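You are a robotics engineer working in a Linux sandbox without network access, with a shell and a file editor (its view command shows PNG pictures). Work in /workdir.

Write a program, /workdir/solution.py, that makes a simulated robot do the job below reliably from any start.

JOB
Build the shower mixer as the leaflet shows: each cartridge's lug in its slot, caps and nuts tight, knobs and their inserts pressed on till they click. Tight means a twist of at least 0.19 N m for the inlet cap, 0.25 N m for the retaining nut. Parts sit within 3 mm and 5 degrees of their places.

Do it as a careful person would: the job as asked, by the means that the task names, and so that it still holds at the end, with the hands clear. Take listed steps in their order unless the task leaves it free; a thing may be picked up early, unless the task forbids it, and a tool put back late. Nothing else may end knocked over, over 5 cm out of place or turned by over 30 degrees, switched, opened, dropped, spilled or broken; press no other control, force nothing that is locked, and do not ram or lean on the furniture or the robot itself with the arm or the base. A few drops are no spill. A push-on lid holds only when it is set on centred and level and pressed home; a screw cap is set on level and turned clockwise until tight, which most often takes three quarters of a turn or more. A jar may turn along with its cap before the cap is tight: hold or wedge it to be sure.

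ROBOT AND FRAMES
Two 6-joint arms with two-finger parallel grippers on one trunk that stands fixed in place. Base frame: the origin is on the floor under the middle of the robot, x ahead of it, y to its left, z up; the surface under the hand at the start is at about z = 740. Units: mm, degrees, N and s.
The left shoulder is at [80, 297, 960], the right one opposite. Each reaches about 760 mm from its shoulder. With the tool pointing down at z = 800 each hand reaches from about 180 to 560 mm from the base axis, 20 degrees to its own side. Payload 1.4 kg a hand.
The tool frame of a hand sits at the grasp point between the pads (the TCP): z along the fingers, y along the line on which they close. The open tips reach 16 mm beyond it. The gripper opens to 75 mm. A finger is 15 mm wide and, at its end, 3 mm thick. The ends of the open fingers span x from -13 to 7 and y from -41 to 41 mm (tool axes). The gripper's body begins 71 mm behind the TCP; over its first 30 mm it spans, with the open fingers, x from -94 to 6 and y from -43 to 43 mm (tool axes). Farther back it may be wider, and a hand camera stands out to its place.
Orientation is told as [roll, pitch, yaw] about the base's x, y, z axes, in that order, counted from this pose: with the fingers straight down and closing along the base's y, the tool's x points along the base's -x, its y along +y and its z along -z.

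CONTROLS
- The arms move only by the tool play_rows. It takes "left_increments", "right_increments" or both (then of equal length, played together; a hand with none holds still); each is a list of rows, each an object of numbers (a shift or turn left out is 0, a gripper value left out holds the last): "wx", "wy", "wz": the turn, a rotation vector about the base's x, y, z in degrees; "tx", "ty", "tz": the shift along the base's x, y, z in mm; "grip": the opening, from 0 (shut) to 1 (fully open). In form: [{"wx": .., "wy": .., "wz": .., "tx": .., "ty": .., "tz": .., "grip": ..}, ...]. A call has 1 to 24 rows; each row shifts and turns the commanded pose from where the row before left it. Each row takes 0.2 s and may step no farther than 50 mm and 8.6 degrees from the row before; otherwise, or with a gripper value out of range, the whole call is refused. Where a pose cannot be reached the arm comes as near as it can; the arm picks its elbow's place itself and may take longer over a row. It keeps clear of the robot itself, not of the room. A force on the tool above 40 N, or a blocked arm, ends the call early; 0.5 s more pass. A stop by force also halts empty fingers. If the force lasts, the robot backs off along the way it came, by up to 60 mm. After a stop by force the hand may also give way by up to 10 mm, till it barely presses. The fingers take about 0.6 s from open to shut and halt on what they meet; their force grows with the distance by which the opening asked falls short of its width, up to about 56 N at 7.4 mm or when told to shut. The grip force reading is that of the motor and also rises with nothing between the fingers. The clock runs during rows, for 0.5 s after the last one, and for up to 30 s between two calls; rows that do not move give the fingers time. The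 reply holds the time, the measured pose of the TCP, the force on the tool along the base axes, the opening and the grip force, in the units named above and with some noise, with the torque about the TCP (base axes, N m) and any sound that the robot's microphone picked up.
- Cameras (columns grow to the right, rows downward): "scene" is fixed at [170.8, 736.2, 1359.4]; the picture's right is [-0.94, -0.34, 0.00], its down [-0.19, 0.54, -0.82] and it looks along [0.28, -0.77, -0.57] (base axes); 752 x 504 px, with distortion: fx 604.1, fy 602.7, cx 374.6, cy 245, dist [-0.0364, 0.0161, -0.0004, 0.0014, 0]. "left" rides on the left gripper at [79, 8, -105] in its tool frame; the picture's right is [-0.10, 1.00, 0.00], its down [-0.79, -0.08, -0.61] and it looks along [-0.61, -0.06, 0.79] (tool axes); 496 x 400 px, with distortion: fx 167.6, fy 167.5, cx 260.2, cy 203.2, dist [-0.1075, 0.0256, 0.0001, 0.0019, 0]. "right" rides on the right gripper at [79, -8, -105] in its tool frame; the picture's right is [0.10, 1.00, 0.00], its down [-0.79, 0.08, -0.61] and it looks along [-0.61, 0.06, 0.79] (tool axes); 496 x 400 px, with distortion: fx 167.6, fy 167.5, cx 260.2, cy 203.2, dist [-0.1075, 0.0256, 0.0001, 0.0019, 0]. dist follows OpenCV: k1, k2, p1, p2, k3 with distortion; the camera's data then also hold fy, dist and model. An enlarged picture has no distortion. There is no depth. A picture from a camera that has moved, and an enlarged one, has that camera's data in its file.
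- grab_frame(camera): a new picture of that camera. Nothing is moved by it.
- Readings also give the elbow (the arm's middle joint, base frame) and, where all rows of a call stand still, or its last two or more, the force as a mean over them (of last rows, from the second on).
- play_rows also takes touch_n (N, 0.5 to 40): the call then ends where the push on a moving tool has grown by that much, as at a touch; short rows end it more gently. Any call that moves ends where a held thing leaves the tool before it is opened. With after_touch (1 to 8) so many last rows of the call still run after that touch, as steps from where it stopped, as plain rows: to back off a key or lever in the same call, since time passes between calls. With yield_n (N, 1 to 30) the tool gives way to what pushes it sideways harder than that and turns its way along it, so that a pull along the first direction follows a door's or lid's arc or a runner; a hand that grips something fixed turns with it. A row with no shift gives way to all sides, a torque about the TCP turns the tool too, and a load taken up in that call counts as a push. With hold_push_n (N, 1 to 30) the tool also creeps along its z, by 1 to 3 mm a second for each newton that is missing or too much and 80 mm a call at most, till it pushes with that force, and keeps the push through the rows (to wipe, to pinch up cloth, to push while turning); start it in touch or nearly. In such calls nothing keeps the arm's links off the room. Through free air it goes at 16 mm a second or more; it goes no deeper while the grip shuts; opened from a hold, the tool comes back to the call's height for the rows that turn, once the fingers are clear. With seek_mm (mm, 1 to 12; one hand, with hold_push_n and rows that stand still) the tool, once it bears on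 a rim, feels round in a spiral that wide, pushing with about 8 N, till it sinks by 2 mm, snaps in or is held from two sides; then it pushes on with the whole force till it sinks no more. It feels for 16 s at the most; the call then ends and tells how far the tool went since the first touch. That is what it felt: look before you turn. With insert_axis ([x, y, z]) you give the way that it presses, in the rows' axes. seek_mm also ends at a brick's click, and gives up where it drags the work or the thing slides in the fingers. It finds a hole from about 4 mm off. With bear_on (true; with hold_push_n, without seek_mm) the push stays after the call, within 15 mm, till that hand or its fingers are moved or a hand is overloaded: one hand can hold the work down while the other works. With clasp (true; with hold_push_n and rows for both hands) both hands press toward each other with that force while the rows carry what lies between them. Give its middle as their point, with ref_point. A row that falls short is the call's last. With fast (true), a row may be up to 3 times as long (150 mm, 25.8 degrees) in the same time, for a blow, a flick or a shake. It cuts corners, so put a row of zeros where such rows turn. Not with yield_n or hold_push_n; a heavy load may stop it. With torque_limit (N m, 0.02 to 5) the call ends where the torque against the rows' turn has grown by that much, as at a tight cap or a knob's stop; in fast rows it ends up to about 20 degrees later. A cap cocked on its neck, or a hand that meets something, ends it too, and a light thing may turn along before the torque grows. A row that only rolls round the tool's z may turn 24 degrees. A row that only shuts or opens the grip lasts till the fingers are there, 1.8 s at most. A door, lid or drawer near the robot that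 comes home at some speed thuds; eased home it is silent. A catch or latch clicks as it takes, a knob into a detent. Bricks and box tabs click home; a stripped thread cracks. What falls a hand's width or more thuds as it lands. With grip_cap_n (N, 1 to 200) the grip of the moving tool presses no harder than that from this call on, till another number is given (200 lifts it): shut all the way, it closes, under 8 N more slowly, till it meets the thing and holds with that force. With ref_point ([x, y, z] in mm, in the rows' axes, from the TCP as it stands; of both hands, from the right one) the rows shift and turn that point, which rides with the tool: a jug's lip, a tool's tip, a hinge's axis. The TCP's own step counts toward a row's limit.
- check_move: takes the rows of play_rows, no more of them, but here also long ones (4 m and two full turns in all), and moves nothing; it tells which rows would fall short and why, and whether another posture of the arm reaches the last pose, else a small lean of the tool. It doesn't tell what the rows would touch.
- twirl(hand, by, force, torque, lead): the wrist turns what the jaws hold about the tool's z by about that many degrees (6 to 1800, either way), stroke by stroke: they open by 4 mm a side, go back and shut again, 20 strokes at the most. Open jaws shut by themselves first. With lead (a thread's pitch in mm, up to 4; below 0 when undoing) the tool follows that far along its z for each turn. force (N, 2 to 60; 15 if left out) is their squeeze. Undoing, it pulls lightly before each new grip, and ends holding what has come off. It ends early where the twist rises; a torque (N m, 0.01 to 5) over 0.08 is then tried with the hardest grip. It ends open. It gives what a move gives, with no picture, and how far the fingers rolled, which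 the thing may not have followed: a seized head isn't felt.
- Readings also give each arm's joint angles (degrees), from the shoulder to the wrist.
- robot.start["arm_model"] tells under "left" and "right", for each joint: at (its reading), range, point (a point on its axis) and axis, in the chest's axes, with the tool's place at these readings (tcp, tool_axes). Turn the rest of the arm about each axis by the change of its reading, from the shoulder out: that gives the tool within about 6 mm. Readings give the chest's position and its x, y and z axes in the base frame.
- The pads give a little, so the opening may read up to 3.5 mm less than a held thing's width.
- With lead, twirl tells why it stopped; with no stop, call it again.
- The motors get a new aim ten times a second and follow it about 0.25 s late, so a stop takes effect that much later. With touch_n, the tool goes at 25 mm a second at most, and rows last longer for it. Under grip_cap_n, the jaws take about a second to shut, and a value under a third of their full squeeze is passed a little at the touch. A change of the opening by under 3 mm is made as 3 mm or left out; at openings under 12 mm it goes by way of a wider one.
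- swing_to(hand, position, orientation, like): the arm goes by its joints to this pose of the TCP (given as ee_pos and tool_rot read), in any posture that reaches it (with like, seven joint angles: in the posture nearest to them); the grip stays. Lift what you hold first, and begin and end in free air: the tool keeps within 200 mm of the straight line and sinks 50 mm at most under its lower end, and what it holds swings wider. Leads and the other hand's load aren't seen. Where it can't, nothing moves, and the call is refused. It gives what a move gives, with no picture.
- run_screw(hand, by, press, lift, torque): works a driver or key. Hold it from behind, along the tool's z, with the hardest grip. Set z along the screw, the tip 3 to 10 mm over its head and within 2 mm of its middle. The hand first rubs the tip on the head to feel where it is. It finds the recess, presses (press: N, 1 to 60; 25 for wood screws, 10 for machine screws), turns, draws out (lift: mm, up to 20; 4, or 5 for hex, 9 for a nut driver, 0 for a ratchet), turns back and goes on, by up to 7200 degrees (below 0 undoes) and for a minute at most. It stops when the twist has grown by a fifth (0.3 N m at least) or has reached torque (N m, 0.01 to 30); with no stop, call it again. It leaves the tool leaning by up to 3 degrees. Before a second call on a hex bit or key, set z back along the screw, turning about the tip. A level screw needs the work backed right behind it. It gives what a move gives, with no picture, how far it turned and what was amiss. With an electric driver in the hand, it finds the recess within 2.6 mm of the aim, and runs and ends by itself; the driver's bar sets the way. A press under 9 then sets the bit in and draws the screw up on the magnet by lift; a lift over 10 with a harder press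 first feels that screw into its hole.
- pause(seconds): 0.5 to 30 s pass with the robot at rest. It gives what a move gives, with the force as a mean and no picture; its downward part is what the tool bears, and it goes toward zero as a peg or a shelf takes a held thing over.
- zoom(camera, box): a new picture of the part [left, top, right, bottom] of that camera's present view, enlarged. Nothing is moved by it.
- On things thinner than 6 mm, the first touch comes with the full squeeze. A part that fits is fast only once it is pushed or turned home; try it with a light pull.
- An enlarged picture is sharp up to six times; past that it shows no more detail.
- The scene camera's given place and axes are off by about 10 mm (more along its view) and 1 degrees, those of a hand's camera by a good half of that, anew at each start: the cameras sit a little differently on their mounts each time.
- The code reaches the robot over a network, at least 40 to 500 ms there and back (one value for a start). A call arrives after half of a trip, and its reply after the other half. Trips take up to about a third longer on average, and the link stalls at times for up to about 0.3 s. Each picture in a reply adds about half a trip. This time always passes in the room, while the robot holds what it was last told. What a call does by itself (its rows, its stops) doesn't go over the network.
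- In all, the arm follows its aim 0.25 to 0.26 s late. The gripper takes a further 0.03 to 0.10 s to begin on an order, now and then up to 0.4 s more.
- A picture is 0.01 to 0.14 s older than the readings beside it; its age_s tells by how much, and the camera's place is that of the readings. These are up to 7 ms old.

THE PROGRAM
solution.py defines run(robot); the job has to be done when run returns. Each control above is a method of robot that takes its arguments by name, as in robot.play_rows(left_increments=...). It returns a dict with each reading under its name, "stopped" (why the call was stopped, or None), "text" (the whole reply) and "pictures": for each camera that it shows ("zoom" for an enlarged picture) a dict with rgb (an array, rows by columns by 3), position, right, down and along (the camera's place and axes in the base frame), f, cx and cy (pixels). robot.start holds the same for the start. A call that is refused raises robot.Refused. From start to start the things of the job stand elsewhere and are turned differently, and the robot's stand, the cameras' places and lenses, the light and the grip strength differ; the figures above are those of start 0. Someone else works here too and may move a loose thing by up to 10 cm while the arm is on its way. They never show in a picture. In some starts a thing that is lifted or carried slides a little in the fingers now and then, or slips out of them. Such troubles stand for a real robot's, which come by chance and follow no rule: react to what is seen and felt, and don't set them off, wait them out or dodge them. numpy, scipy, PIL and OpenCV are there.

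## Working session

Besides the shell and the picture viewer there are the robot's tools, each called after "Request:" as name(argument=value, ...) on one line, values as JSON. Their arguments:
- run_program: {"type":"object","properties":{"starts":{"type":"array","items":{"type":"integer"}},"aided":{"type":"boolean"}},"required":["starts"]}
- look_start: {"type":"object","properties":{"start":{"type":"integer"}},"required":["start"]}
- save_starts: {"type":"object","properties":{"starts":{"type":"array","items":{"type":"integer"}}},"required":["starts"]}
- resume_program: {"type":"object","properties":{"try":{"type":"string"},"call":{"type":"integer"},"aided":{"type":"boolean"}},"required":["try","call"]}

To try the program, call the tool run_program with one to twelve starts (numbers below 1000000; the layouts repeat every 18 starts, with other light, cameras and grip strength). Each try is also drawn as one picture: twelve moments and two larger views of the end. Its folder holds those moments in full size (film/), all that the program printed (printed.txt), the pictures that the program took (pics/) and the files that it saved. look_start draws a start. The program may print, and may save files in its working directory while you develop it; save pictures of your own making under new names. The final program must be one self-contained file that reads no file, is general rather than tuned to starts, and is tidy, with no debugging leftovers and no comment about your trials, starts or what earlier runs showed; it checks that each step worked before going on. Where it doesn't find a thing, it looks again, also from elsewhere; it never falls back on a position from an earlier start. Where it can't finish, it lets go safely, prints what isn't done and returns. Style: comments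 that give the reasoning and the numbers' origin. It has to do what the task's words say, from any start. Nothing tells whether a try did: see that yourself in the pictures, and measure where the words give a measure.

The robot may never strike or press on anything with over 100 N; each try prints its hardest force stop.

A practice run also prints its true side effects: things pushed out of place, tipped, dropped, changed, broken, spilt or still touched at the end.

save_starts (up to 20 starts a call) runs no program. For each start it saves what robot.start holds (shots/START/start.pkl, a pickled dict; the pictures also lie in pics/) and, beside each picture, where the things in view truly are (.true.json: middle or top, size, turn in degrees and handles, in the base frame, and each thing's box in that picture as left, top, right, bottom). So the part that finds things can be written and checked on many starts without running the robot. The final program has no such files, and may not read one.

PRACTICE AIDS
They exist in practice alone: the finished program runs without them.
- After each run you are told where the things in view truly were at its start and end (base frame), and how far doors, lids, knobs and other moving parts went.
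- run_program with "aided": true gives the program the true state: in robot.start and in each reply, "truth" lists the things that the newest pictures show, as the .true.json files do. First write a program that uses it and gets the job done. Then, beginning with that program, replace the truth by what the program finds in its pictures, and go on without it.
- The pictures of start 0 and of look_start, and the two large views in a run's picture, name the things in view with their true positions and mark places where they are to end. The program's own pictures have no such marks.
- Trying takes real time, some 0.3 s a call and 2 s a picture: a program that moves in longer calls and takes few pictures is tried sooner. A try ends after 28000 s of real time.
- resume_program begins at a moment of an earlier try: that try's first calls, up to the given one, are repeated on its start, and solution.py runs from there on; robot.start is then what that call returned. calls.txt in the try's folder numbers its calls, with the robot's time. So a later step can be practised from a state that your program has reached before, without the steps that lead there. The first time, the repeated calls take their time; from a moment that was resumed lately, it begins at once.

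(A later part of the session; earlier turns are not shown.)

```bash
cd /workdir && cat src/05_survey.py src/08_job.py
```

```text
# ---------------------------------------------------------------------------------------------
# Finding the body and the loose parts.
# ---------------------------------------------------------------------------------------------

def guess_body(picture):
    """The body's rough pose: a row of brass on a bare board, a red cap and a blue cap before it."""
    tints = picture.tints() - np.median(picture.tints(), axis=(0, 1))
    brass = np.clip(tints[..., 1] / 0.5, 0, 1)
    red = np.clip((tints[..., 0] - np.maximum(tints[..., 1], 0)) / 0.5, 0, 1)
    blue = np.clip(-tints[..., 0] / 0.5, 0, 1)
    brass, red, blue = (cv2.GaussianBlur(m, (0, 0), picture.f / 150) for m in (brass, red, blue))
    signs = [(brass, 1, [(0, y, 40) for y in np.linspace(-INLET_Y, INLET_Y, 11)]),
             (brass, -1, [(-40, y, 15) for y in (-60, 0, 60)] + [(0, -128, 15), (0, 128, 15)]),
             (red, 0.7, [PIPE_CAP]), (blue, 0.7, [PIPE_CAP * (1, -1, 1)])]
    grid = np.mgrid[400:700:4, -300:300:4, 0:1].reshape(3, -1).T
    best = (-np.inf, None)
    # The readings are still uncorrected here, so the height is in doubt too.
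    for yaw, height in itertools.product(range(-24, 25, 4), (-30, 0, 30)):
        pose = Pose(height * EZ, rot(yaw * EZ))
        score = sum(weight * picture.sample(image, picture.pixels(pose(points)[:, None] + grid))
                    .mean(0) for image, weight, points in signs)
        if score.max() > best[0]:
            best = (score.max(), pose.shifted(grid[score.argmax()]))
    score, pose = best
    ray = pose(30 * EZ) - picture.camera.p
    return score, pose.shifted(-ray * pose.p[2] / ray[2])


def find_body(hand):
    """Makes the body's frame the hand's frame. Tells whether the body was found."""
    picture = hand.look(corners_of((460, -240, 30), (620, 200, 30)))
    score, pose = guess_body(picture)
    if score < 0.7:
        return False
    hand.stand = pose.inverse() @ hand.stand
    body = body_shape()
    for tries in (5, 1):
        picture = hand.look(WHOLE_BODY)
        fit = hand.sight(picture, body, Pose(), 35 * EZ, tries=tries)
        hand.learn(fit)
    log('body', score, pose.p, fit.support)  #D
    return fit.support > 0.4


def find_leaflet(pictures):
    """The pose of the leaflet's foot. Its paper is paler than what lies outside its outline."""
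    up = unit(LEAFLET_TOP)
    outline = [(y * EY, up) for y in range(-195, 196, 15)]
    outline += [(side * LEAFLET_HALF * EY + k * up, -side * EY)
                for side in (1, -1) for k in range(10, 70, 5)]
    points, inward = map(np.array, zip(*outline))
    shifts = np.mgrid[77:138:3, -120:121:3, 0:1].reshape(3, -1).T
    best = (-np.inf, None)
    for yaw in range(-10, 11, 2):
        inside, outside = (upright(np.zeros(3), yaw)(points + way * inward)[:, None] + shifts
                           for way in (3, -3))
        scores = np.zeros(len(shifts))
        for picture in pictures:
            paler = (picture.tints_at(inside) - picture.tints_at(outside)) @ (-1, -1, 1)
            shown = np.all(np.abs(picture.pixels(inside) - picture.size / 2) < picture.size / 2, -1)
            scores += (np.clip(paler, -0.3, 0.3) * shown).sum(0)
        if scores.max() > best[0]:
            best = (scores.max(), upright(shifts[scores.argmax()], yaw))
    log('leaflet', best[0], best[1].p, yaw_of(best[1]))  #D
    return best[1]


class Part:
    """A part and where it is."""

    def __init__(self, kind, pose):
        self.kind, self.pose = kind, pose

    def box(self, margin=0.0):
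        """The corners of a box round it, to aim a picture at."""
        half = np.array([30, 116] if self.kind is PLATE else [self.kind.radius] * 2) + margin
        return self.pose(corners_of(np.r_[-half, 0], np.r_[half, self.kind.height]))


def shape_of(parts, edges=True):
    shape = Shape()
    for part in parts:
        shape.add(part.kind.shape, part.pose, edges)
    return shape


def on_foot(pose, z=0.0):
    """The pose, set exactly upright on the table, or on what is z high."""
    return upright(np.r_[pose.p[:2], z], yaw_of(pose))


def doubt_of(kind, shift, settled):
    """The covariance of a resting part's pose, if its place is in doubt by `shift`."""
    turn = settled if kind.round else min(np.degrees(shift / kind.radius), 10)
    return spread_of((shift, shift, settled), (settled, settled, turn))


SURE = 0.42     # a part's own edges rate 0.5 to 0.8; knots, shadows and other parts mostly less


def share_shown(picture, part, cover):
    eye = picture.camera.p
    points = part.pose(part.kind.shape.edges(part.pose.inverse()(eye), 3)[0])
    return np.mean(picture.shows(points) & ~cover.hides(points, eye))


def in_view(picture, part, cover):
    """Whether enough of the part shows, and finely enough, to judge it."""
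    return (share_shown(picture, part, cover) > (0.45 if part.kind is PLATE else 0.7)
            and picture.detail(part.pose.p) > 1.0)


def colour_match(picture, part, cover):
    eye, kind = picture.camera.p, part.kind
    points = part.pose(kind.patch[~kind.shape.hides(kind.patch, part.pose.inverse()(eye))])
    points = points[picture.shows(points) & ~cover.hides(points, eye)]
    if kind is PLATE or len(points) == 0:
        return float(kind is PLATE)
    return kind.likeness(np.median(picture.tints_at(points), axis=0))


def rate(picture, part, cover, doubt=2.0):
    """How sure it is that the part stands about there, by edges and colour, and just where."""
    fit = Fit([picture], part.kind.shape, part.pose, doubt_of(part.kind, doubt, 0.5),
              part.pose.p, cover).search().refine((2.5, 1.6, 1.1))
    sure = fit.support * colour_match(picture, Part(part.kind, fit.pose), cover)
    return sure, on_foot(fit.pose, part.pose.p[2])


def likely_spots(picture, kind, shape, cover, ledges=(), yaws=(0,)):
    """The poses at which the shape's edges show best, the colour being right, best first.

    They are on the table, or on one of the `ledges`: low things, each a shape and its height.
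    """
    cell, eye, found = 30, picture.camera.p, []
    centres = np.mgrid[-270:190:cell, -390:331:cell, 0:1].reshape(3, -1).T.astype(float)
    shifts = np.mgrid[-cell / 2:cell / 2:1.5, -cell / 2:cell / 2:1.5, 0:1].reshape(3, -1).T
    size = min(kind.proper.widest[0], kind.height / 2)
    for centre in centres[picture.shows(centres + kind.height / 2 * EZ, -30)]:
        spots = centre + shifts
        for ledge, height in ledges:
            spots[ledge.distance(spots + EZ) < 0, 2] = height
        spots = spots[on_table(spots) & (cover.distance(spots + size * EZ) > size - 1)]
        if len(spots) == 0 or picture.detail(centre) <= 1:
            continue
        for pose in (upright(centre, yaw) for yaw in yaws):
            patch = kind.patch @ pose.R.T
            tints = picture.tints_at(spots + patch[np.argmax(patch @ (eye - centre))])
            fitting = spots[kind.likeness(tints) > 0.3]
            if len(fitting):
                points, tangents = shape.edges(pose.inverse()(eye), 4)
                scores = picture.place_scores(pose(points), tangents @ pose.R.T, fitting - centre)
                found.append((scores.max(), Pose(fitting[scores.argmax()], pose.R)))
    poses = []
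    for score, pose in sorted(found, key=lambda entry: -entry[0]):
        if (score > 0.25 and len(poses) < 5 and not any(alike(pose, other, 12) for other in poses)
                and not cover.hides(pose([kind.height * EZ]), eye)[0]):
            poses.append(pose)
    return poses


def alike(pose, other, distance):
    return (np.linalg.norm(pose.p - other.p) < distance
            and abs(wrap(yaw_of(pose) - yaw_of(other))) < 25)


def likely_poses(picture, kind, cover, ledges):
    if kind.round:
        return likely_spots(picture, kind, kind.shape, cover, ledges)[:3]
    if kind is not PLATE:
        return likely_spots(picture, kind, kind.shape, cover, ledges, range(0, 360, 15))
    # Find one of the plate's holes, then turn the plate about it till the rest fits too.
    hole = Shape()
    hole.circles.append((PLATE.height * EZ, EZ, PLATE.shape.circles[0][2]))
    points, tangents = PLATE.shape.edges(1e4 * EZ, 6)
    best = []
    for spot in likely_spots(picture, PLATE, hole, cover)[:2]:
        poses = [upright(spot.p, yaw) @ Pose(SEAT_Y * EY) for yaw in np.arange(0, 360, 1.5)]
        scores = [picture.place_scores(pose(points), tangents @ pose.R.T, np.zeros((1, 3)))[0]
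                  for pose in poses]
        best.append(poses[int(np.argmax(scores))])
    return best


def identify(pictures, wanted, known, cover, dropped=(), mistaken=()):
    """Finds parts of the kinds wanted, beside those that are known.

    Kinds that were `dropped` may lie any way up. What was `mistaken` before is passed over.

    A template also fits pieces of other things, but seldom from two sides. So each candidate is
    rated in all pictures that show it, and of two rivals the one that explains more edges wins.
    """
    ledges = [(shape_of([part]), PLATE.height) for part in known if part.kind is PLATE]
    ledges += [(BOARD, BOARD_TOP)] if dropped else []
    kinds = [way for kind in dict.fromkeys(wanted)
             for way in [kind] + (kind.falls if kind in dropped else [])]
    rated = []
    for picture, kind in itertools.product(pictures, kinds):
        for pose in likely_poses(picture, kind, cover, ledges):
            part = Part(kind, pose)
            if (any(other.kind is kind and alike(other.pose, pose, 5) for _, other, _ in rated)
                    or any(other.kind is kind and alike(other.pose, pose, 20) for other in mistaken)
                    or not in_view(picture, part, cover)):
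                continue
            sure, part.pose = rate(picture, part, cover)
            if sure > SURE:
                views = [(view.detail(pose.p) ** 2, rate(view, part, cover, 3)[0])
                         for view in pictures if view is not picture and in_view(view, part, cover)]
                weights, rates = zip((picture.detail(pose.p) ** 2, sure), *views)
                sure = np.average(rates, weights=weights)
                length = len(kind.shape.edges(pose.inverse()(picture.camera.p), 2)[0])
                rated.append(((sure - SURE + 0.08) * np.sqrt(length), part, picture.camera.p))
                part.sure = sure  #D
    identify.rated = rated  #D
    chosen, wanted = [], list(wanted)
    for evidence, part, eye in sorted(rated, key=lambda entry: -entry[0]):
        kind, others = part.kind, shape_of(known + chosen)
        middle = kind.hull.mean(0)
        inside = np.vstack([middle + share * (kind.hull - middle) for share in (0.1, 0.4, 0.7)])
        if (evidence > 0 and kind.proper in wanted and others.distance(part.pose(inside)).min() > 0
                and not others.hides(part.pose([kind.patch.mean(0)]), eye)[0]):
            chosen.append(part)
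            wanted.remove(kind.proper)
    return chosen


# ---------------------------------------------------------------------------------------------
# The job.
# ---------------------------------------------------------------------------------------------

class Job(Fitter):
    """The leaflet's steps, each checked by a look and repeated or mended till it is right."""

    @staticmethod
    def in_the_inlet(picture, step):
        """Finds a valve or filter, which has sunk too far to show edges, by the brass it hides."""
        eye, best, found = picture.camera.p, 0.03 if step.kind is VALVE else 0.33, None
        mouth = np.mgrid[-11:11:0.4, -11:11:0.4, 0:1].reshape(3, -1).T
        radii = np.linalg.norm(mouth, axis=1)
        mouth, radii = mouth[radii < 10.4] + step.at(INLET_TOP), radii[radii < 10.4]
        plastic = picture.tints_at(mouth)[:, :2].sum(1) < 0.1       # brass is far redder than blue
        ends = mouth + 0.3 * (mouth - eye) * (radii < INLET_BORE)[:, None]      # on down the bore
        for z in np.arange(step.seat - 1, INLET_TOP, 0.5):
            part = Part(step.kind, Pose(step.at(z)))
            score = np.sum(2.0 * plastic[shape_of([part]).hides(ends, eye)] - 1) / len(mouth)
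            if score > best:
                # The dark gap round it makes it seem a millimetre higher than it is.
                best, found = score, Part(step.kind, Pose(step.at(z - 1)))
        log(' depth', best, found and found.pose.p, truth(step))  #D
        return found

    def inspect(self, step):
        """Looks how the part sits on its place. Gives it, or None if it is not there."""
        nearer = self.nearer_hand(step.at(0))
        first = nearer if step.kind is VALVE else self.busy or nearer
        return self.look_on(first, step, 0) or self.look_on(nearer, step, 25 * nearer.outward)

    def look_on(self, hand, step, turn):
        """One look at a place, from `turn` degrees aside. Gives the part that is seen there."""
        kind = step.kind
        top = max(step.seat + kind.height, STEM_TOP) + 15
        if abs(step.y) == INLET_Y:
            top = step.rim + kind.height
        # Only a view within about 35 degrees of the upright sees down to a seated valve.
        height, lean = (240, 35) if kind is VALVE else (top + 15, 28)
        hand.open(max(kind.opening, 45))
        self.travel(hand, hand.within_reach(
            grasp_pose(step.at(0), height, hand.heading(step.at(0)) + turn, lean)))
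        swept = shape_of([Part(kind, Pose(step.at(z))) for z in (step.seat, step.rim)], edges=False)
        picture = self.fix(hand, self.surroundings(step.at(step.seat + 15), kind)
                           + (kind in (THERMOSTAT, DIVERTER, VALVE)) * 25 * EZ,
                           None if kind in (VALVE, FILTER) else swept)
        stash(picture, hand, 'inspect', step=STEPS.index(step), truth=truth(step), fitted=[(p.pose.p, p.pose.R) for p in self.fitted])  #D
        if kind in (VALVE, FILTER):
            return self.in_the_inlet(picture, step)
        mixer, best = self.mixer(), (0.0, None)
        aside, tilt = (0.25, 0.3) if kind in LUG_TOP else (0.4, 3)      # a bore guides a cartridge
        play = spread_of((aside, aside, 2), (tilt, tilt, 0.5))
        for z in np.linspace(step.seat, step.rim, int((step.rim - step.seat) / 4) + 2):
            fit = Fit([picture], kind.shape, Pose(step.at(z)), play,
                      step.at(z + kind.height / 2), mixer).search().refine()
            part = Part(kind, fit.pose)
            # A cartridge's patch of colour is down in its bore, a sleeve's behind the stem.
            hidden = kind in (THERMOSTAT, DIVERTER, SLEEVE)
            colour = 1 if hidden else colour_match(picture, part, mixer)
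            if fit.support * colour > best[0]:
                best = (fit.support * colour, part)
        log(' inspect', best[0], best[1] and best[1].pose.p - step.at(step.seat), best[1] and tilt_of(best[1].pose), truth(step))  #D
        snap(picture, [(kind.shape, best[1].pose)] if best[1] else [], 'inspect %.2f' % best[0])  #D
        return best[1] if best[0] > SURE else None

    def nudge(self, step, part, force):
        """Pushes down, with the fingertips, a loosely fitting part that has stuck on its way."""
        kind = step.kind
        points = corners_of((0, -70, 9), (0, 70, 9)) if kind is PLATE else kind.patch
        points = part.pose(kind.patch * (2.1, 2.1, 1) if kind is SLEEVE else points)
        point, over, gap, turns = points[points[:, 2].argmax()], 4, 0, np.zeros(16)
        if kind in (VALVE, FILTER):
            # From as high as it can stand, to flush with the rim. Turning to and fro frees a wedge.
            point, over = step.at(INLET_TOP), kind.height + 2
            turns = np.r_[0:-15:-3, -15:15:3, 15:-1:-3]
        if kind is FILTER:      # of two tips apart, one bears on its high side
            gap, force = 4, max(force, 9)
        hand = self.touch(point, over, gap)
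        poses = [hand.tool.moved(np.r_[0, 0, 0, 0, 0, turn], point) for turn in turns]
        hand.push(poses, force, point)
        log(' nudged', force, hand.tool(TIP_EDGES[0]) - point, peek(hand, step))  #D
        self.rise(hand, 30)

    def click_home(self, step, part):
        """Presses on top of a knob or insert, where no finger can be caught under it."""
        point = part.pose(step.kind.height * EZ)
        hand = self.touch(point, 4, 26 * (step.kind in (HEAT_KNOB, FLOW_KNOB)))
        hand.clicked, pose = False, hand.tool
        for force in PUSHES[1:]:
            hand.push([pose.shifted(-k * EZ) for k in range(5)], force, point)
            log(' tip push', force, hand.tool(TIP_EDGES[0]) - point, hand.force, hand.clicked, truth(step))  #D
            if hand.clicked:
                break
        self.rise(hand, 30)

    def bring(self, step):
        """Fetches a part and sets it on. Tells whether it clicked."""
        move = self.fetch(step)
        hand, kind = move.hand, step.kind
        hand.clicked = False
        centre = self.set_on(hand, step, move.last)
        if kind in LUG_TOP:
            # Only so deep that its first seal holds it. Each newton too many takes the soft arm
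            # 6 mm further, and the lug is to stay clear of the rim.
            self.press(hand, step, centre, 50, range(6, 27, 2))
        elif kind in CLICKING and not hand.clicked:
            self.press(hand, step, centre, step.seat, PUSHES[:4])
        elif step.twist:
            # The thread is started before the fingers let go.
            self.swing(hand, centre + (step.rim - 8) * EZ, move.last - 25, rest=1, torque_limit=0.3)
            log(' started', hand.load_pose.p - centre, truth(step))  #D
        elif kind in (VALVE, FILTER):
            self.drop_in(hand, kind)
        elif kind in (RING, SLEEVE):
            self.lower(hand, step, centre)
        top = hand.load_pose.p[2] + kind.height
        self.unfinished = [Part(kind, hand.load_pose)]
        self.let_go(hand, kind, max(top, STEM_TOP) if abs(step.y) < 50 else top)
        return kind in CLICKING and hand.clicked

    def finish(self, step, part, pushes):
        """Works on a part that is on its place but not yet home. Tells whether it is made fast."""
        if step.twist:
            return self.tighten(step, part)
        if step.kind in CLICKING:
            self.click_home(step, part)     # what does not click at that push is home already
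        elif step.kind in LUG_TOP:
            self.seat_cartridge(step, part)
        else:
            self.nudge(step, part, min(4 + 5 * pushes, 14))
        return step.kind in CLICKING

    def recover(self):
        """Gets the working hand empty and clear after a trouble."""
        hand = self.busy
        if hand.load and hand.width > hand.load.kind.width - 5:
            self.rise(hand, 45)
            self.put_down(hand, hand.load.pose.p, hand.taken)
        else:
            hand.load = None
            hand.open(hand.width + 16)
            self.rise(hand, 50)

    @staticmethod
    def is_home(step, part, pushes):
        """Parts look 1 to 2 mm higher than they are, and of a seated valve little shows.

        With each push that a part has withstood, such an error is the likelier reason. A filter
        always gets one, since it can wedge in its bore at a slant of 6 degrees, which no picture
        tells. One that stands proud after three is left to its cap, which gets home only by
        pressing it to within 1.5 mm of its seat.
        """
        if step.kind is FILTER and pushes not in (1, 2):
            return pushes > 0
        slack = 12 if step.kind is VALVE else 2.6 + 0.5 * min(pushes, 2)
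        return part.pose.p[2] < step.seat + slack and tilt_of(part.pose) < 4

    def do(self, step):
        """Works at a step till a look shows the part home, and it has clicked or is tight."""
        part, fast, upset, pushes, reason = None, False, False, 0, "it did not go home"
        for _ in range(16):
            if _ == 12: return give_up(self, step, part)  #D
            try:
                if upset:
                    self.recover()
                elif part:
                    fast, pushes = self.finish(step, part, pushes), pushes + 1
                else:
                    fast, pushes = self.bring(step), 0
                part, upset = self.inspect(step), False
                self.unfinished = [part] if part else []
            except Trouble as trouble:
                log('TROUBLE', trouble, truth(step))  #D
                reason, upset = str(trouble), True
                continue
            loose_fit = not step.twist and step.kind not in CLICKING
            if part and (fast or loose_fit) and self.is_home(step, part, pushes):
                self.fitted.append(self.unfinished.pop())
                return
        raise Hopeless(reason)

    def survey(self):
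        """Finds the body, the leaflet and the loose parts."""
        pictures = [picture for hand in self.get_ready() for picture in self.scan(hand)]
        self.leaflet = find_leaflet(pictures)
        self.take_stock(pictures)

    def build(self):
        self.survey()
        for step in STEPS:
            if step in STEPS[:len(self.fitted)]: continue  #D
            checkpoint(self)  #D
            if step.kind is THERMOSTAT:
                self.clear_behind()
            self.do(step)
        self.park(self.busy)

    def break_off(self):
        """Sets down what is held and takes the hand away, as far as that can still be done."""
        for action in (self.recover, lambda: self.park(self.busy)):
            with suppress(Trouble):
                if self.busy:
                    action()


def run(robot):
    return dev_run(robot)  #D
    job = Job(robot)
    try:
        job.build()
        print("The mixer is built.")
    except Exception as trouble:    # whatever it was, the hands are to end empty and clear
        job.break_off()
        left = ", ".join(step.kind.name for step in STEPS[len(job.fitted):])
        print(f"Stopped: {trouble}. Not fitted: {left or 'nothing'}.")
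```

```bash
cd /workdir && grep "^found" runs/083_start60/log.txt | fold -w 250; grep -n "FILTER\|class Kind" -A0 src/03_models.py; sed -n 1,177p src/03_models.py
```

```text
found [('face plate', 0, 0.65, [-120.0, -1.0, 0.0]), ('thermostatic cartridge', 0, 0.75, [-66.0, 223.0, 0.0]), ('diverter cartridge', 0, 0.73, [66.0, 123.0, 0.0]), ('trim sleeve', 0, 0.68, [-199.0, 99.0, 0.0]), ('trim sleeve', 0, 0.68, [-181.0, -273.
0, 0.0]), ('retaining nut', 0, 0.75, [-153.0, 286.0, 0.0]), ('flow knob', 0, 0.75, [36.0, -210.0, 0.0]), ('retaining nut', 0, 0.72, [-202.0, -143.0, 0.0]), ('check valve', 0, 0.78, [-102.0, -221.0, 0.0]), ('temperature knob', 0, 0.62, [-47.0, 287.0, 
0.0]), ('check valve', 0, 0.76, [-260.0, 6.0, 0.0]), ('inlet cap', 0, 0.71, [-75.0, -277.0, 0.0]), ('temperature stop ring', 0, 0.77, [-211.0, 27.0, 0.0]), ('inlet cap', 0, 0.68, [-195.0, -51.0, 0.0]), ('blue knob insert', 0, 0.63, [29.0, -283.0, 0.0
]), ('red knob insert', 0, 0.64, [-174.0, 219.0, 0.0]), ('inlet filter', 0, 0.69, [20.0, 230.0, 0.0]), ('inlet filter', 0, 0.66, [6.0, 224.0, 0.0])] missing []
found [('inlet filter', 90, 0.6, [-179.0, 334.0, 0.0])] missing []
found [('inlet filter', 90, 0.56, [-183.0, 335.0, 0.0])] missing []
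found [('inlet filter', 90, 0.56, [-184.0, 335.0, 0.0])] missing []
found [('inlet filter', 90, 0.56, [-184.0, 336.0, 0.0])] missing []
found [('inlet filter', 90, 0.65, [-180.0, 337.0, 0.0])] missing []
found [('temperature stop ring', 90, 0.45, [-245.0, -61.0, 0.0])] missing []
43:class Kind:
--
99:FILTER = Kind("inlet filter", [(7.9, 0.65, 12.6)], [(6.4, 13.65)],
--
132:for _kind, _tilts in ((FILTER, [90]), (RING, [90]), (THERMOSTAT, [90]), (DIVERTER, [90]),
# ---------------------------------------------------------------------------------------------
# The mixer, its parts and the gripper, as measured in the cameras' pictures.
#
# All work is planned in the frame of the mixer's body: the origin is on the table under its
# middle, x points away from the robot, y toward the hot (red) side and z up.
# ---------------------------------------------------------------------------------------------

INLET_Y, INLET_TOP, INLET_BORE = 94.0, 55.8, 8.6
SEAT_Y, SEAT_TOP = 37.0, 64.0
PIPE_CAP = np.array([-40.8, INLET_Y, 34.5])     # the red one; the blue one is its mirror image
BOARD_TOP = 15.8
BOARD = Shape().box((-45.9, -135.8, 0), (49.3, 135.8, BOARD_TOP))       # the body is screwed to it
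WHOLE_BODY = corners_of((-50, -145, 0), (50, 145, 70))


def body_shape():
    body = Shape().add(BOARD).box((-15, -109, BOARD_TOP), (15, 109, 22), edges=False)
    body.lathe([(9.95, -INLET_Y, INLET_Y)], at=(0, 0, PIPE_CAP[2]), axis=EY)
    for side in (1, -1):
        body.lathe([(13.4, 22, 50), (10.8, 50, INLET_TOP)], [(INLET_BORE, INLET_TOP)],
                   at=(0, side * INLET_Y, 0))
        body.lathe([(24.3, 26.7, 48.5), (18.85, 48.5, 56.4), (15.6, 56.4, SEAT_TOP)],
                   [(13.7, SEAT_TOP)], at=(0, side * SEAT_Y, 0))
        pipe = (0, side * INLET_Y, PIPE_CAP[2])
        body.lathe([(8.3, -45.9, -36.2)], at=pipe, axis=EX)
        body.lathe([(8, -36.2, -24), (12, -24, 0)], at=pipe, axis=EX, edges=False)
    return body


# The leaflet leans back behind the body. These are its corners, from the middle of its foot.
LEAFLET_HALF, LEAFLET_TOP = 213, np.array([145.0, 0, 266])
LEAFLET = Shape().block(np.array([corner + side * (LEAFLET_HALF + 4) * EY for side in (1, -1)
                                  for corner in (-8 * EX, LEAFLET_TOP - 8 * EX, 210 * EX)]))
HIGH_TABLE = Shape().box((-55, 360, 0), (600, 900, 195), edges=False)       # it stands on the left


def on_table(points):
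    """Whether points lie over the table, or over the bench that joins it on the right."""
    x, y = points[..., 0], points[..., 1]
    return (x > -280) & (x < 190) & (y > -410) & (y < 334)


class Kind:
    """A sort of part.

    steps: (radius, from, to) up its axis. marks: further circles (radius, at) that show.
    patch: a circle on it whose colour tells it from others, and colour: the ranges in which that
    patch's tints lie, over those of the table's wood. hold: how far above its foot the fingertips
    end, which is as low as leaves free what has to go into its place.
    """

    def __init__(self, name, steps, marks, patch, colour, hold, squeeze=200):
        self.name, self.shape = name, Shape().lathe(steps, marks)
        self.hull = np.vstack([circle(r, z) for r, low, high in steps for z in (low, high)])
        self.widest = max(steps)
        self.radius, self.height = self.widest[0], max(steps[-1][2], patch[1])
        self.width = 2 * max(r for r, _, top in steps if top > hold)
        self.hold, self.squeeze, self.colour = hold, squeeze, np.array(colour)
        self.patch = circle(*patch)
        self.round = True                       # whether it is the same from all sides
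        self.proper, self.tilt = self, 0        # see `fallen`
        self.falls = []

    def fallen(self, tilt, hues=None):
        """This kind tipped over toward x, as a kind of its own. It is held by its widest step."""
        radius, low, high = self.widest
        middle = max((low + high) / 2, 8)
        tipped = Pose(R=rot(tilt * EY)) @ Pose(-middle * EZ)
        rest = tipped.shifted(-tipped(self.hull)[:, 2].min() * EZ)
        kind = copy.copy(self)
        kind.tilt, kind.round, kind.falls = tilt, tilt == 180, []
        kind.shape, kind.hull = Shape().add(self.shape, rest), rest(self.hull)
        kind.radius = np.linalg.norm(kind.hull[:, :2], axis=1).max()
        kind.width, kind.height = 2 * radius, kind.hull[:, 2].max()
        kind.hold = max(2.5, rest(middle * EZ)[2] - (3 if kind.round else 9))
        # Its flank has about the hue of its top, but any brightness.
        kind.patch = rest(circle(radius, (low + 3 * high) / 4))
        kind.colour = np.vstack([(hues or self.colour[:2]) + np.array([-0.08, 0.08]), (-9, 9)])
        return kind

    @property
    def opening(self):
        return self.width + 16

    def likeness(self, tints):
        """From 0 to 1. Shadows change the brightness far more than the hue."""
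        beyond = np.maximum(np.maximum(self.colour[:, 0] - tints, tints - self.colour[:, 1]), 0)
        return np.exp(-0.5 * ((beyond / (0.08, 0.08, 0.3)) ** 2).sum(-1))


# Ranges of the three tints (see Picture.tints), wide enough for lit and shaded faces.
BRASS = (-0.12, 0.25), (0.24, 0.65), (-0.6, 0.9)
BLUE = (-0.75, -0.2), (-0.95, -0.42), (-1.0, 0.2)
INSERT = [(8.5, 0, 7), (13, 7, 13.3), (10.4, 13.3, 15.8)]

# The thin plastic of valve and filter gets about half of the full squeeze.
VALVE = Kind("check valve", [(8.05, 0.9, 14.3)], [(5.55, 15), (8.1, 4.05), (8.1, 5.55)],
             (3, 15), [(-1.2, -0.5), (0.07, 0.55), (-0.4, 0.4)], 8, squeeze=30)
FILTER = Kind("inlet filter", [(7.9, 0.65, 12.6)], [(6.4, 13.65)],
              (3, 13.65), [(-0.28, -0.08), (-0.28, -0.08), (-0.5, 0.4)], 7.5, squeeze=30)
# A cap's flat top can mirror a lamp, so its colour is taken on its flank.
CAP = Kind("inlet cap", [(14.7, 0, 19.25)], [(14.7, 6.75), (11.4, 0)], (14.7, 12), BRASS, 7)
THERMOSTAT = Kind("thermostatic cartridge", [(13, 0, 37.5), (7.8, 37.5, 42), (4.9, 42, 80)],
                  [(13, 3.1), (13, 5), (13, 24), (13, 26)], (13, 31), BRASS, 50)
DIVERTER = Kind("diverter cartridge", [(13, 0, 26), (7.6, 26, 30.5), (4.9, 30.5, 68)],
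                [(13, 4), (13, 5.7), (13, 13), (13, 14.7)], (13, 20), BLUE, 38)
NUT = Kind("retaining nut", [(19.1, 0, 12.65)], [(8.55, 12.65), (19.1, 6.7), (16.1, 0)],
           (14, 12.65), BRASS, 5)
RING = Kind("temperature stop ring", [(11.55, 0, 10.75)], [(5.9, 10.75), (5.9, 0)],
            (9, 10.75), [(-0.08, 0.15), (0.7, 1.8), (-0.1, 0.7)], 4)
SLEEVE = Kind("trim sleeve", [(24.5, 0, 25.8), (22.5, 25.8, 41.7)], [(20, 41.7), (20, 0)],
              (10, 41.7), [(-0.1, 0.1), (-0.1, 0.1), (-1.4, -0.4)], 28)
# The top of either knob can shine grey. Their flanks differ: one is a mirror, the other black.
HEAT_KNOB = Kind("temperature knob", [(20.8, 0, 31.6)],
                 [(10.4, 31.6), (20.8, 14.6), (20.8, 24.8), (5.8, 0)],
                 (20.8, 10), [(-0.18, 0.05), (-0.18, 0.05), (-0.35, 0.6)], 12)
FLOW_KNOB = Kind("flow knob", [(20.8, 0, 26)], [(10.4, 26), (5.8, 0)],
                 (20.8, 10), [(-0.18, -0.03), (-0.18, -0.05), (-1.4, -0.62)], 10)
RED_INSERT = Kind("red knob insert", INSERT, [],
                  (6, 15.8), [(0.55, 1.2), (-0.2, 0.05), (-1.1, -0.3)], 8)
BLUE_INSERT = Kind("blue knob insert", INSERT, [], (6, 15.8), BLUE, 8)

# The plate mirrors anything, so it has no colour. It is too long to span and too wide to reach
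# across, and is held by the web between its holes, with a finger in each.
PLATE = Kind("face plate", [(13.3, 0, 9)], [], (0, 9), [(-9, 9)] * 3, 5)
PLATE.shape, PLATE.radius = Shape().box((-30, -116, 0), (30, 116, 9)), 120
PLATE.hull, PLATE.round = np.mgrid[-30:31:20, -116:117:29, 0:10:9].reshape(3, -1).T, False
PLATE.shape.circles += [(np.array([0, y, 9]), EZ, 23.3) for y in (SEAT_Y, -SEAT_Y)]

# How a dropped part may come to rest. Filter and ring look the same either way up, a cartridge
# cannot stand on its stem, and an insert also rests on the rims of both its head and its stem.
for _kind, _tilts in ((FILTER, [90]), (RING, [90]), (THERMOSTAT, [90]), (DIVERTER, [90]),
                      (CAP, [90, 180]), (NUT, [90, 180]), (SLEEVE, [90, 180]),
                      (HEAT_KNOB, [90, 180]), (FLOW_KNOB, [90, 180]),
                      (RED_INSERT, [57, 90, 180]), (BLUE_INSERT, [57, 90, 180])):
    _kind.falls = [_kind.fallen(tilt) for tilt in _tilts]
VALVE.falls = [VALVE.fallen(tilt, [(-0.2, -0.05)] * 2) for tilt in (90, 180)]   # a white flank
VALVE.falls[1].patch = VALVE.patch      # only the colour of its top tells which way up it is
for _kind in (HEAT_KNOB, FLOW_KNOB):    # their flanks do not tell which way up they are
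    _kind.falls[1].patch, _kind.falls[1].colour = _kind.patch, _kind.colour

# A finger, in the tool's frame but with y counted outward from its pad. The first six corners
# make the outline that its camera sees.
FINGER = np.array([(6.85, 20.6, -42.7), (7, 7.5, -11.3), (7, 2.7, 16), (7, -0.1, 16),
                   (-6.7, -0.1, 16), (-45.6, 1.7, -30), (-6.7, 2.7, 16), (7, 0, -71),
                   (7, 31, -60), (-87, 0, -52), (-87, 31, -52)])
TIP_EDGES = np.array([(7.0, 0, 16), (-6.7, 0, 16)])     # lowest when leaning ahead, and back
FINGER_EDGES = np.array([(0, 1), (1, 2), (2, 6), (6, 5), (1, 5), (0, 5), (0, 8), (3, 4), (4, 5),
                         (5, 9), (5, 10), (9, 10), (8, 10), (3, 7)])


def gripper_shape(width):
    """The gripper, opened to `width`, in the tool's frame."""
    gripper = Shape().box((-94, -60, -200), (12, 60, -62), edges=False)
    for side in (1, -1):
        corners = (FINGER + EY * width / 2) * (1, side, 1)
        gripper.block(corners[1:8]).block(corners[[0, 1, 5, 7, 8, 9, 10]])
        gripper.lines += list(zip(corners[:5], corners[1:6]))
    return gripper


def hand_balls(width):
    """The hand as balls (x, y, z, radius) in the tool's frame, to keep it clear of things.

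    The camera's count 5 mm larger than they are, since its place on the hand is less sure.
    """
    finger = np.array([a + share * (b - a)
                       for a, b in FINGER[FINGER_EDGES]
                       for share in np.arange(5) / 5]) + EY * width / 2
    balls = [np.c_[finger * (1, side, 1), np.zeros(len(finger))] for side in (1, -1)]
    balls += [(x, y, -86, 19) for x in (-76, -44, -12) for y in (-26, 0, 26)]
    balls += [(-43, 0, -125, 33), (-43, 0, -170, 45), (-43, 0, -220, 50)]
    balls += [(-93, -42, -167, 35), (-108, 0, -167, 35), (-93, 42, -167, 35)]   # the wrist's motor
    balls += [(10, 0, -128, 14), (35, 0, -124, 14), (60, 0, -120, 16), (86, 0, -114, 27)]
    return np.vstack(balls)
```

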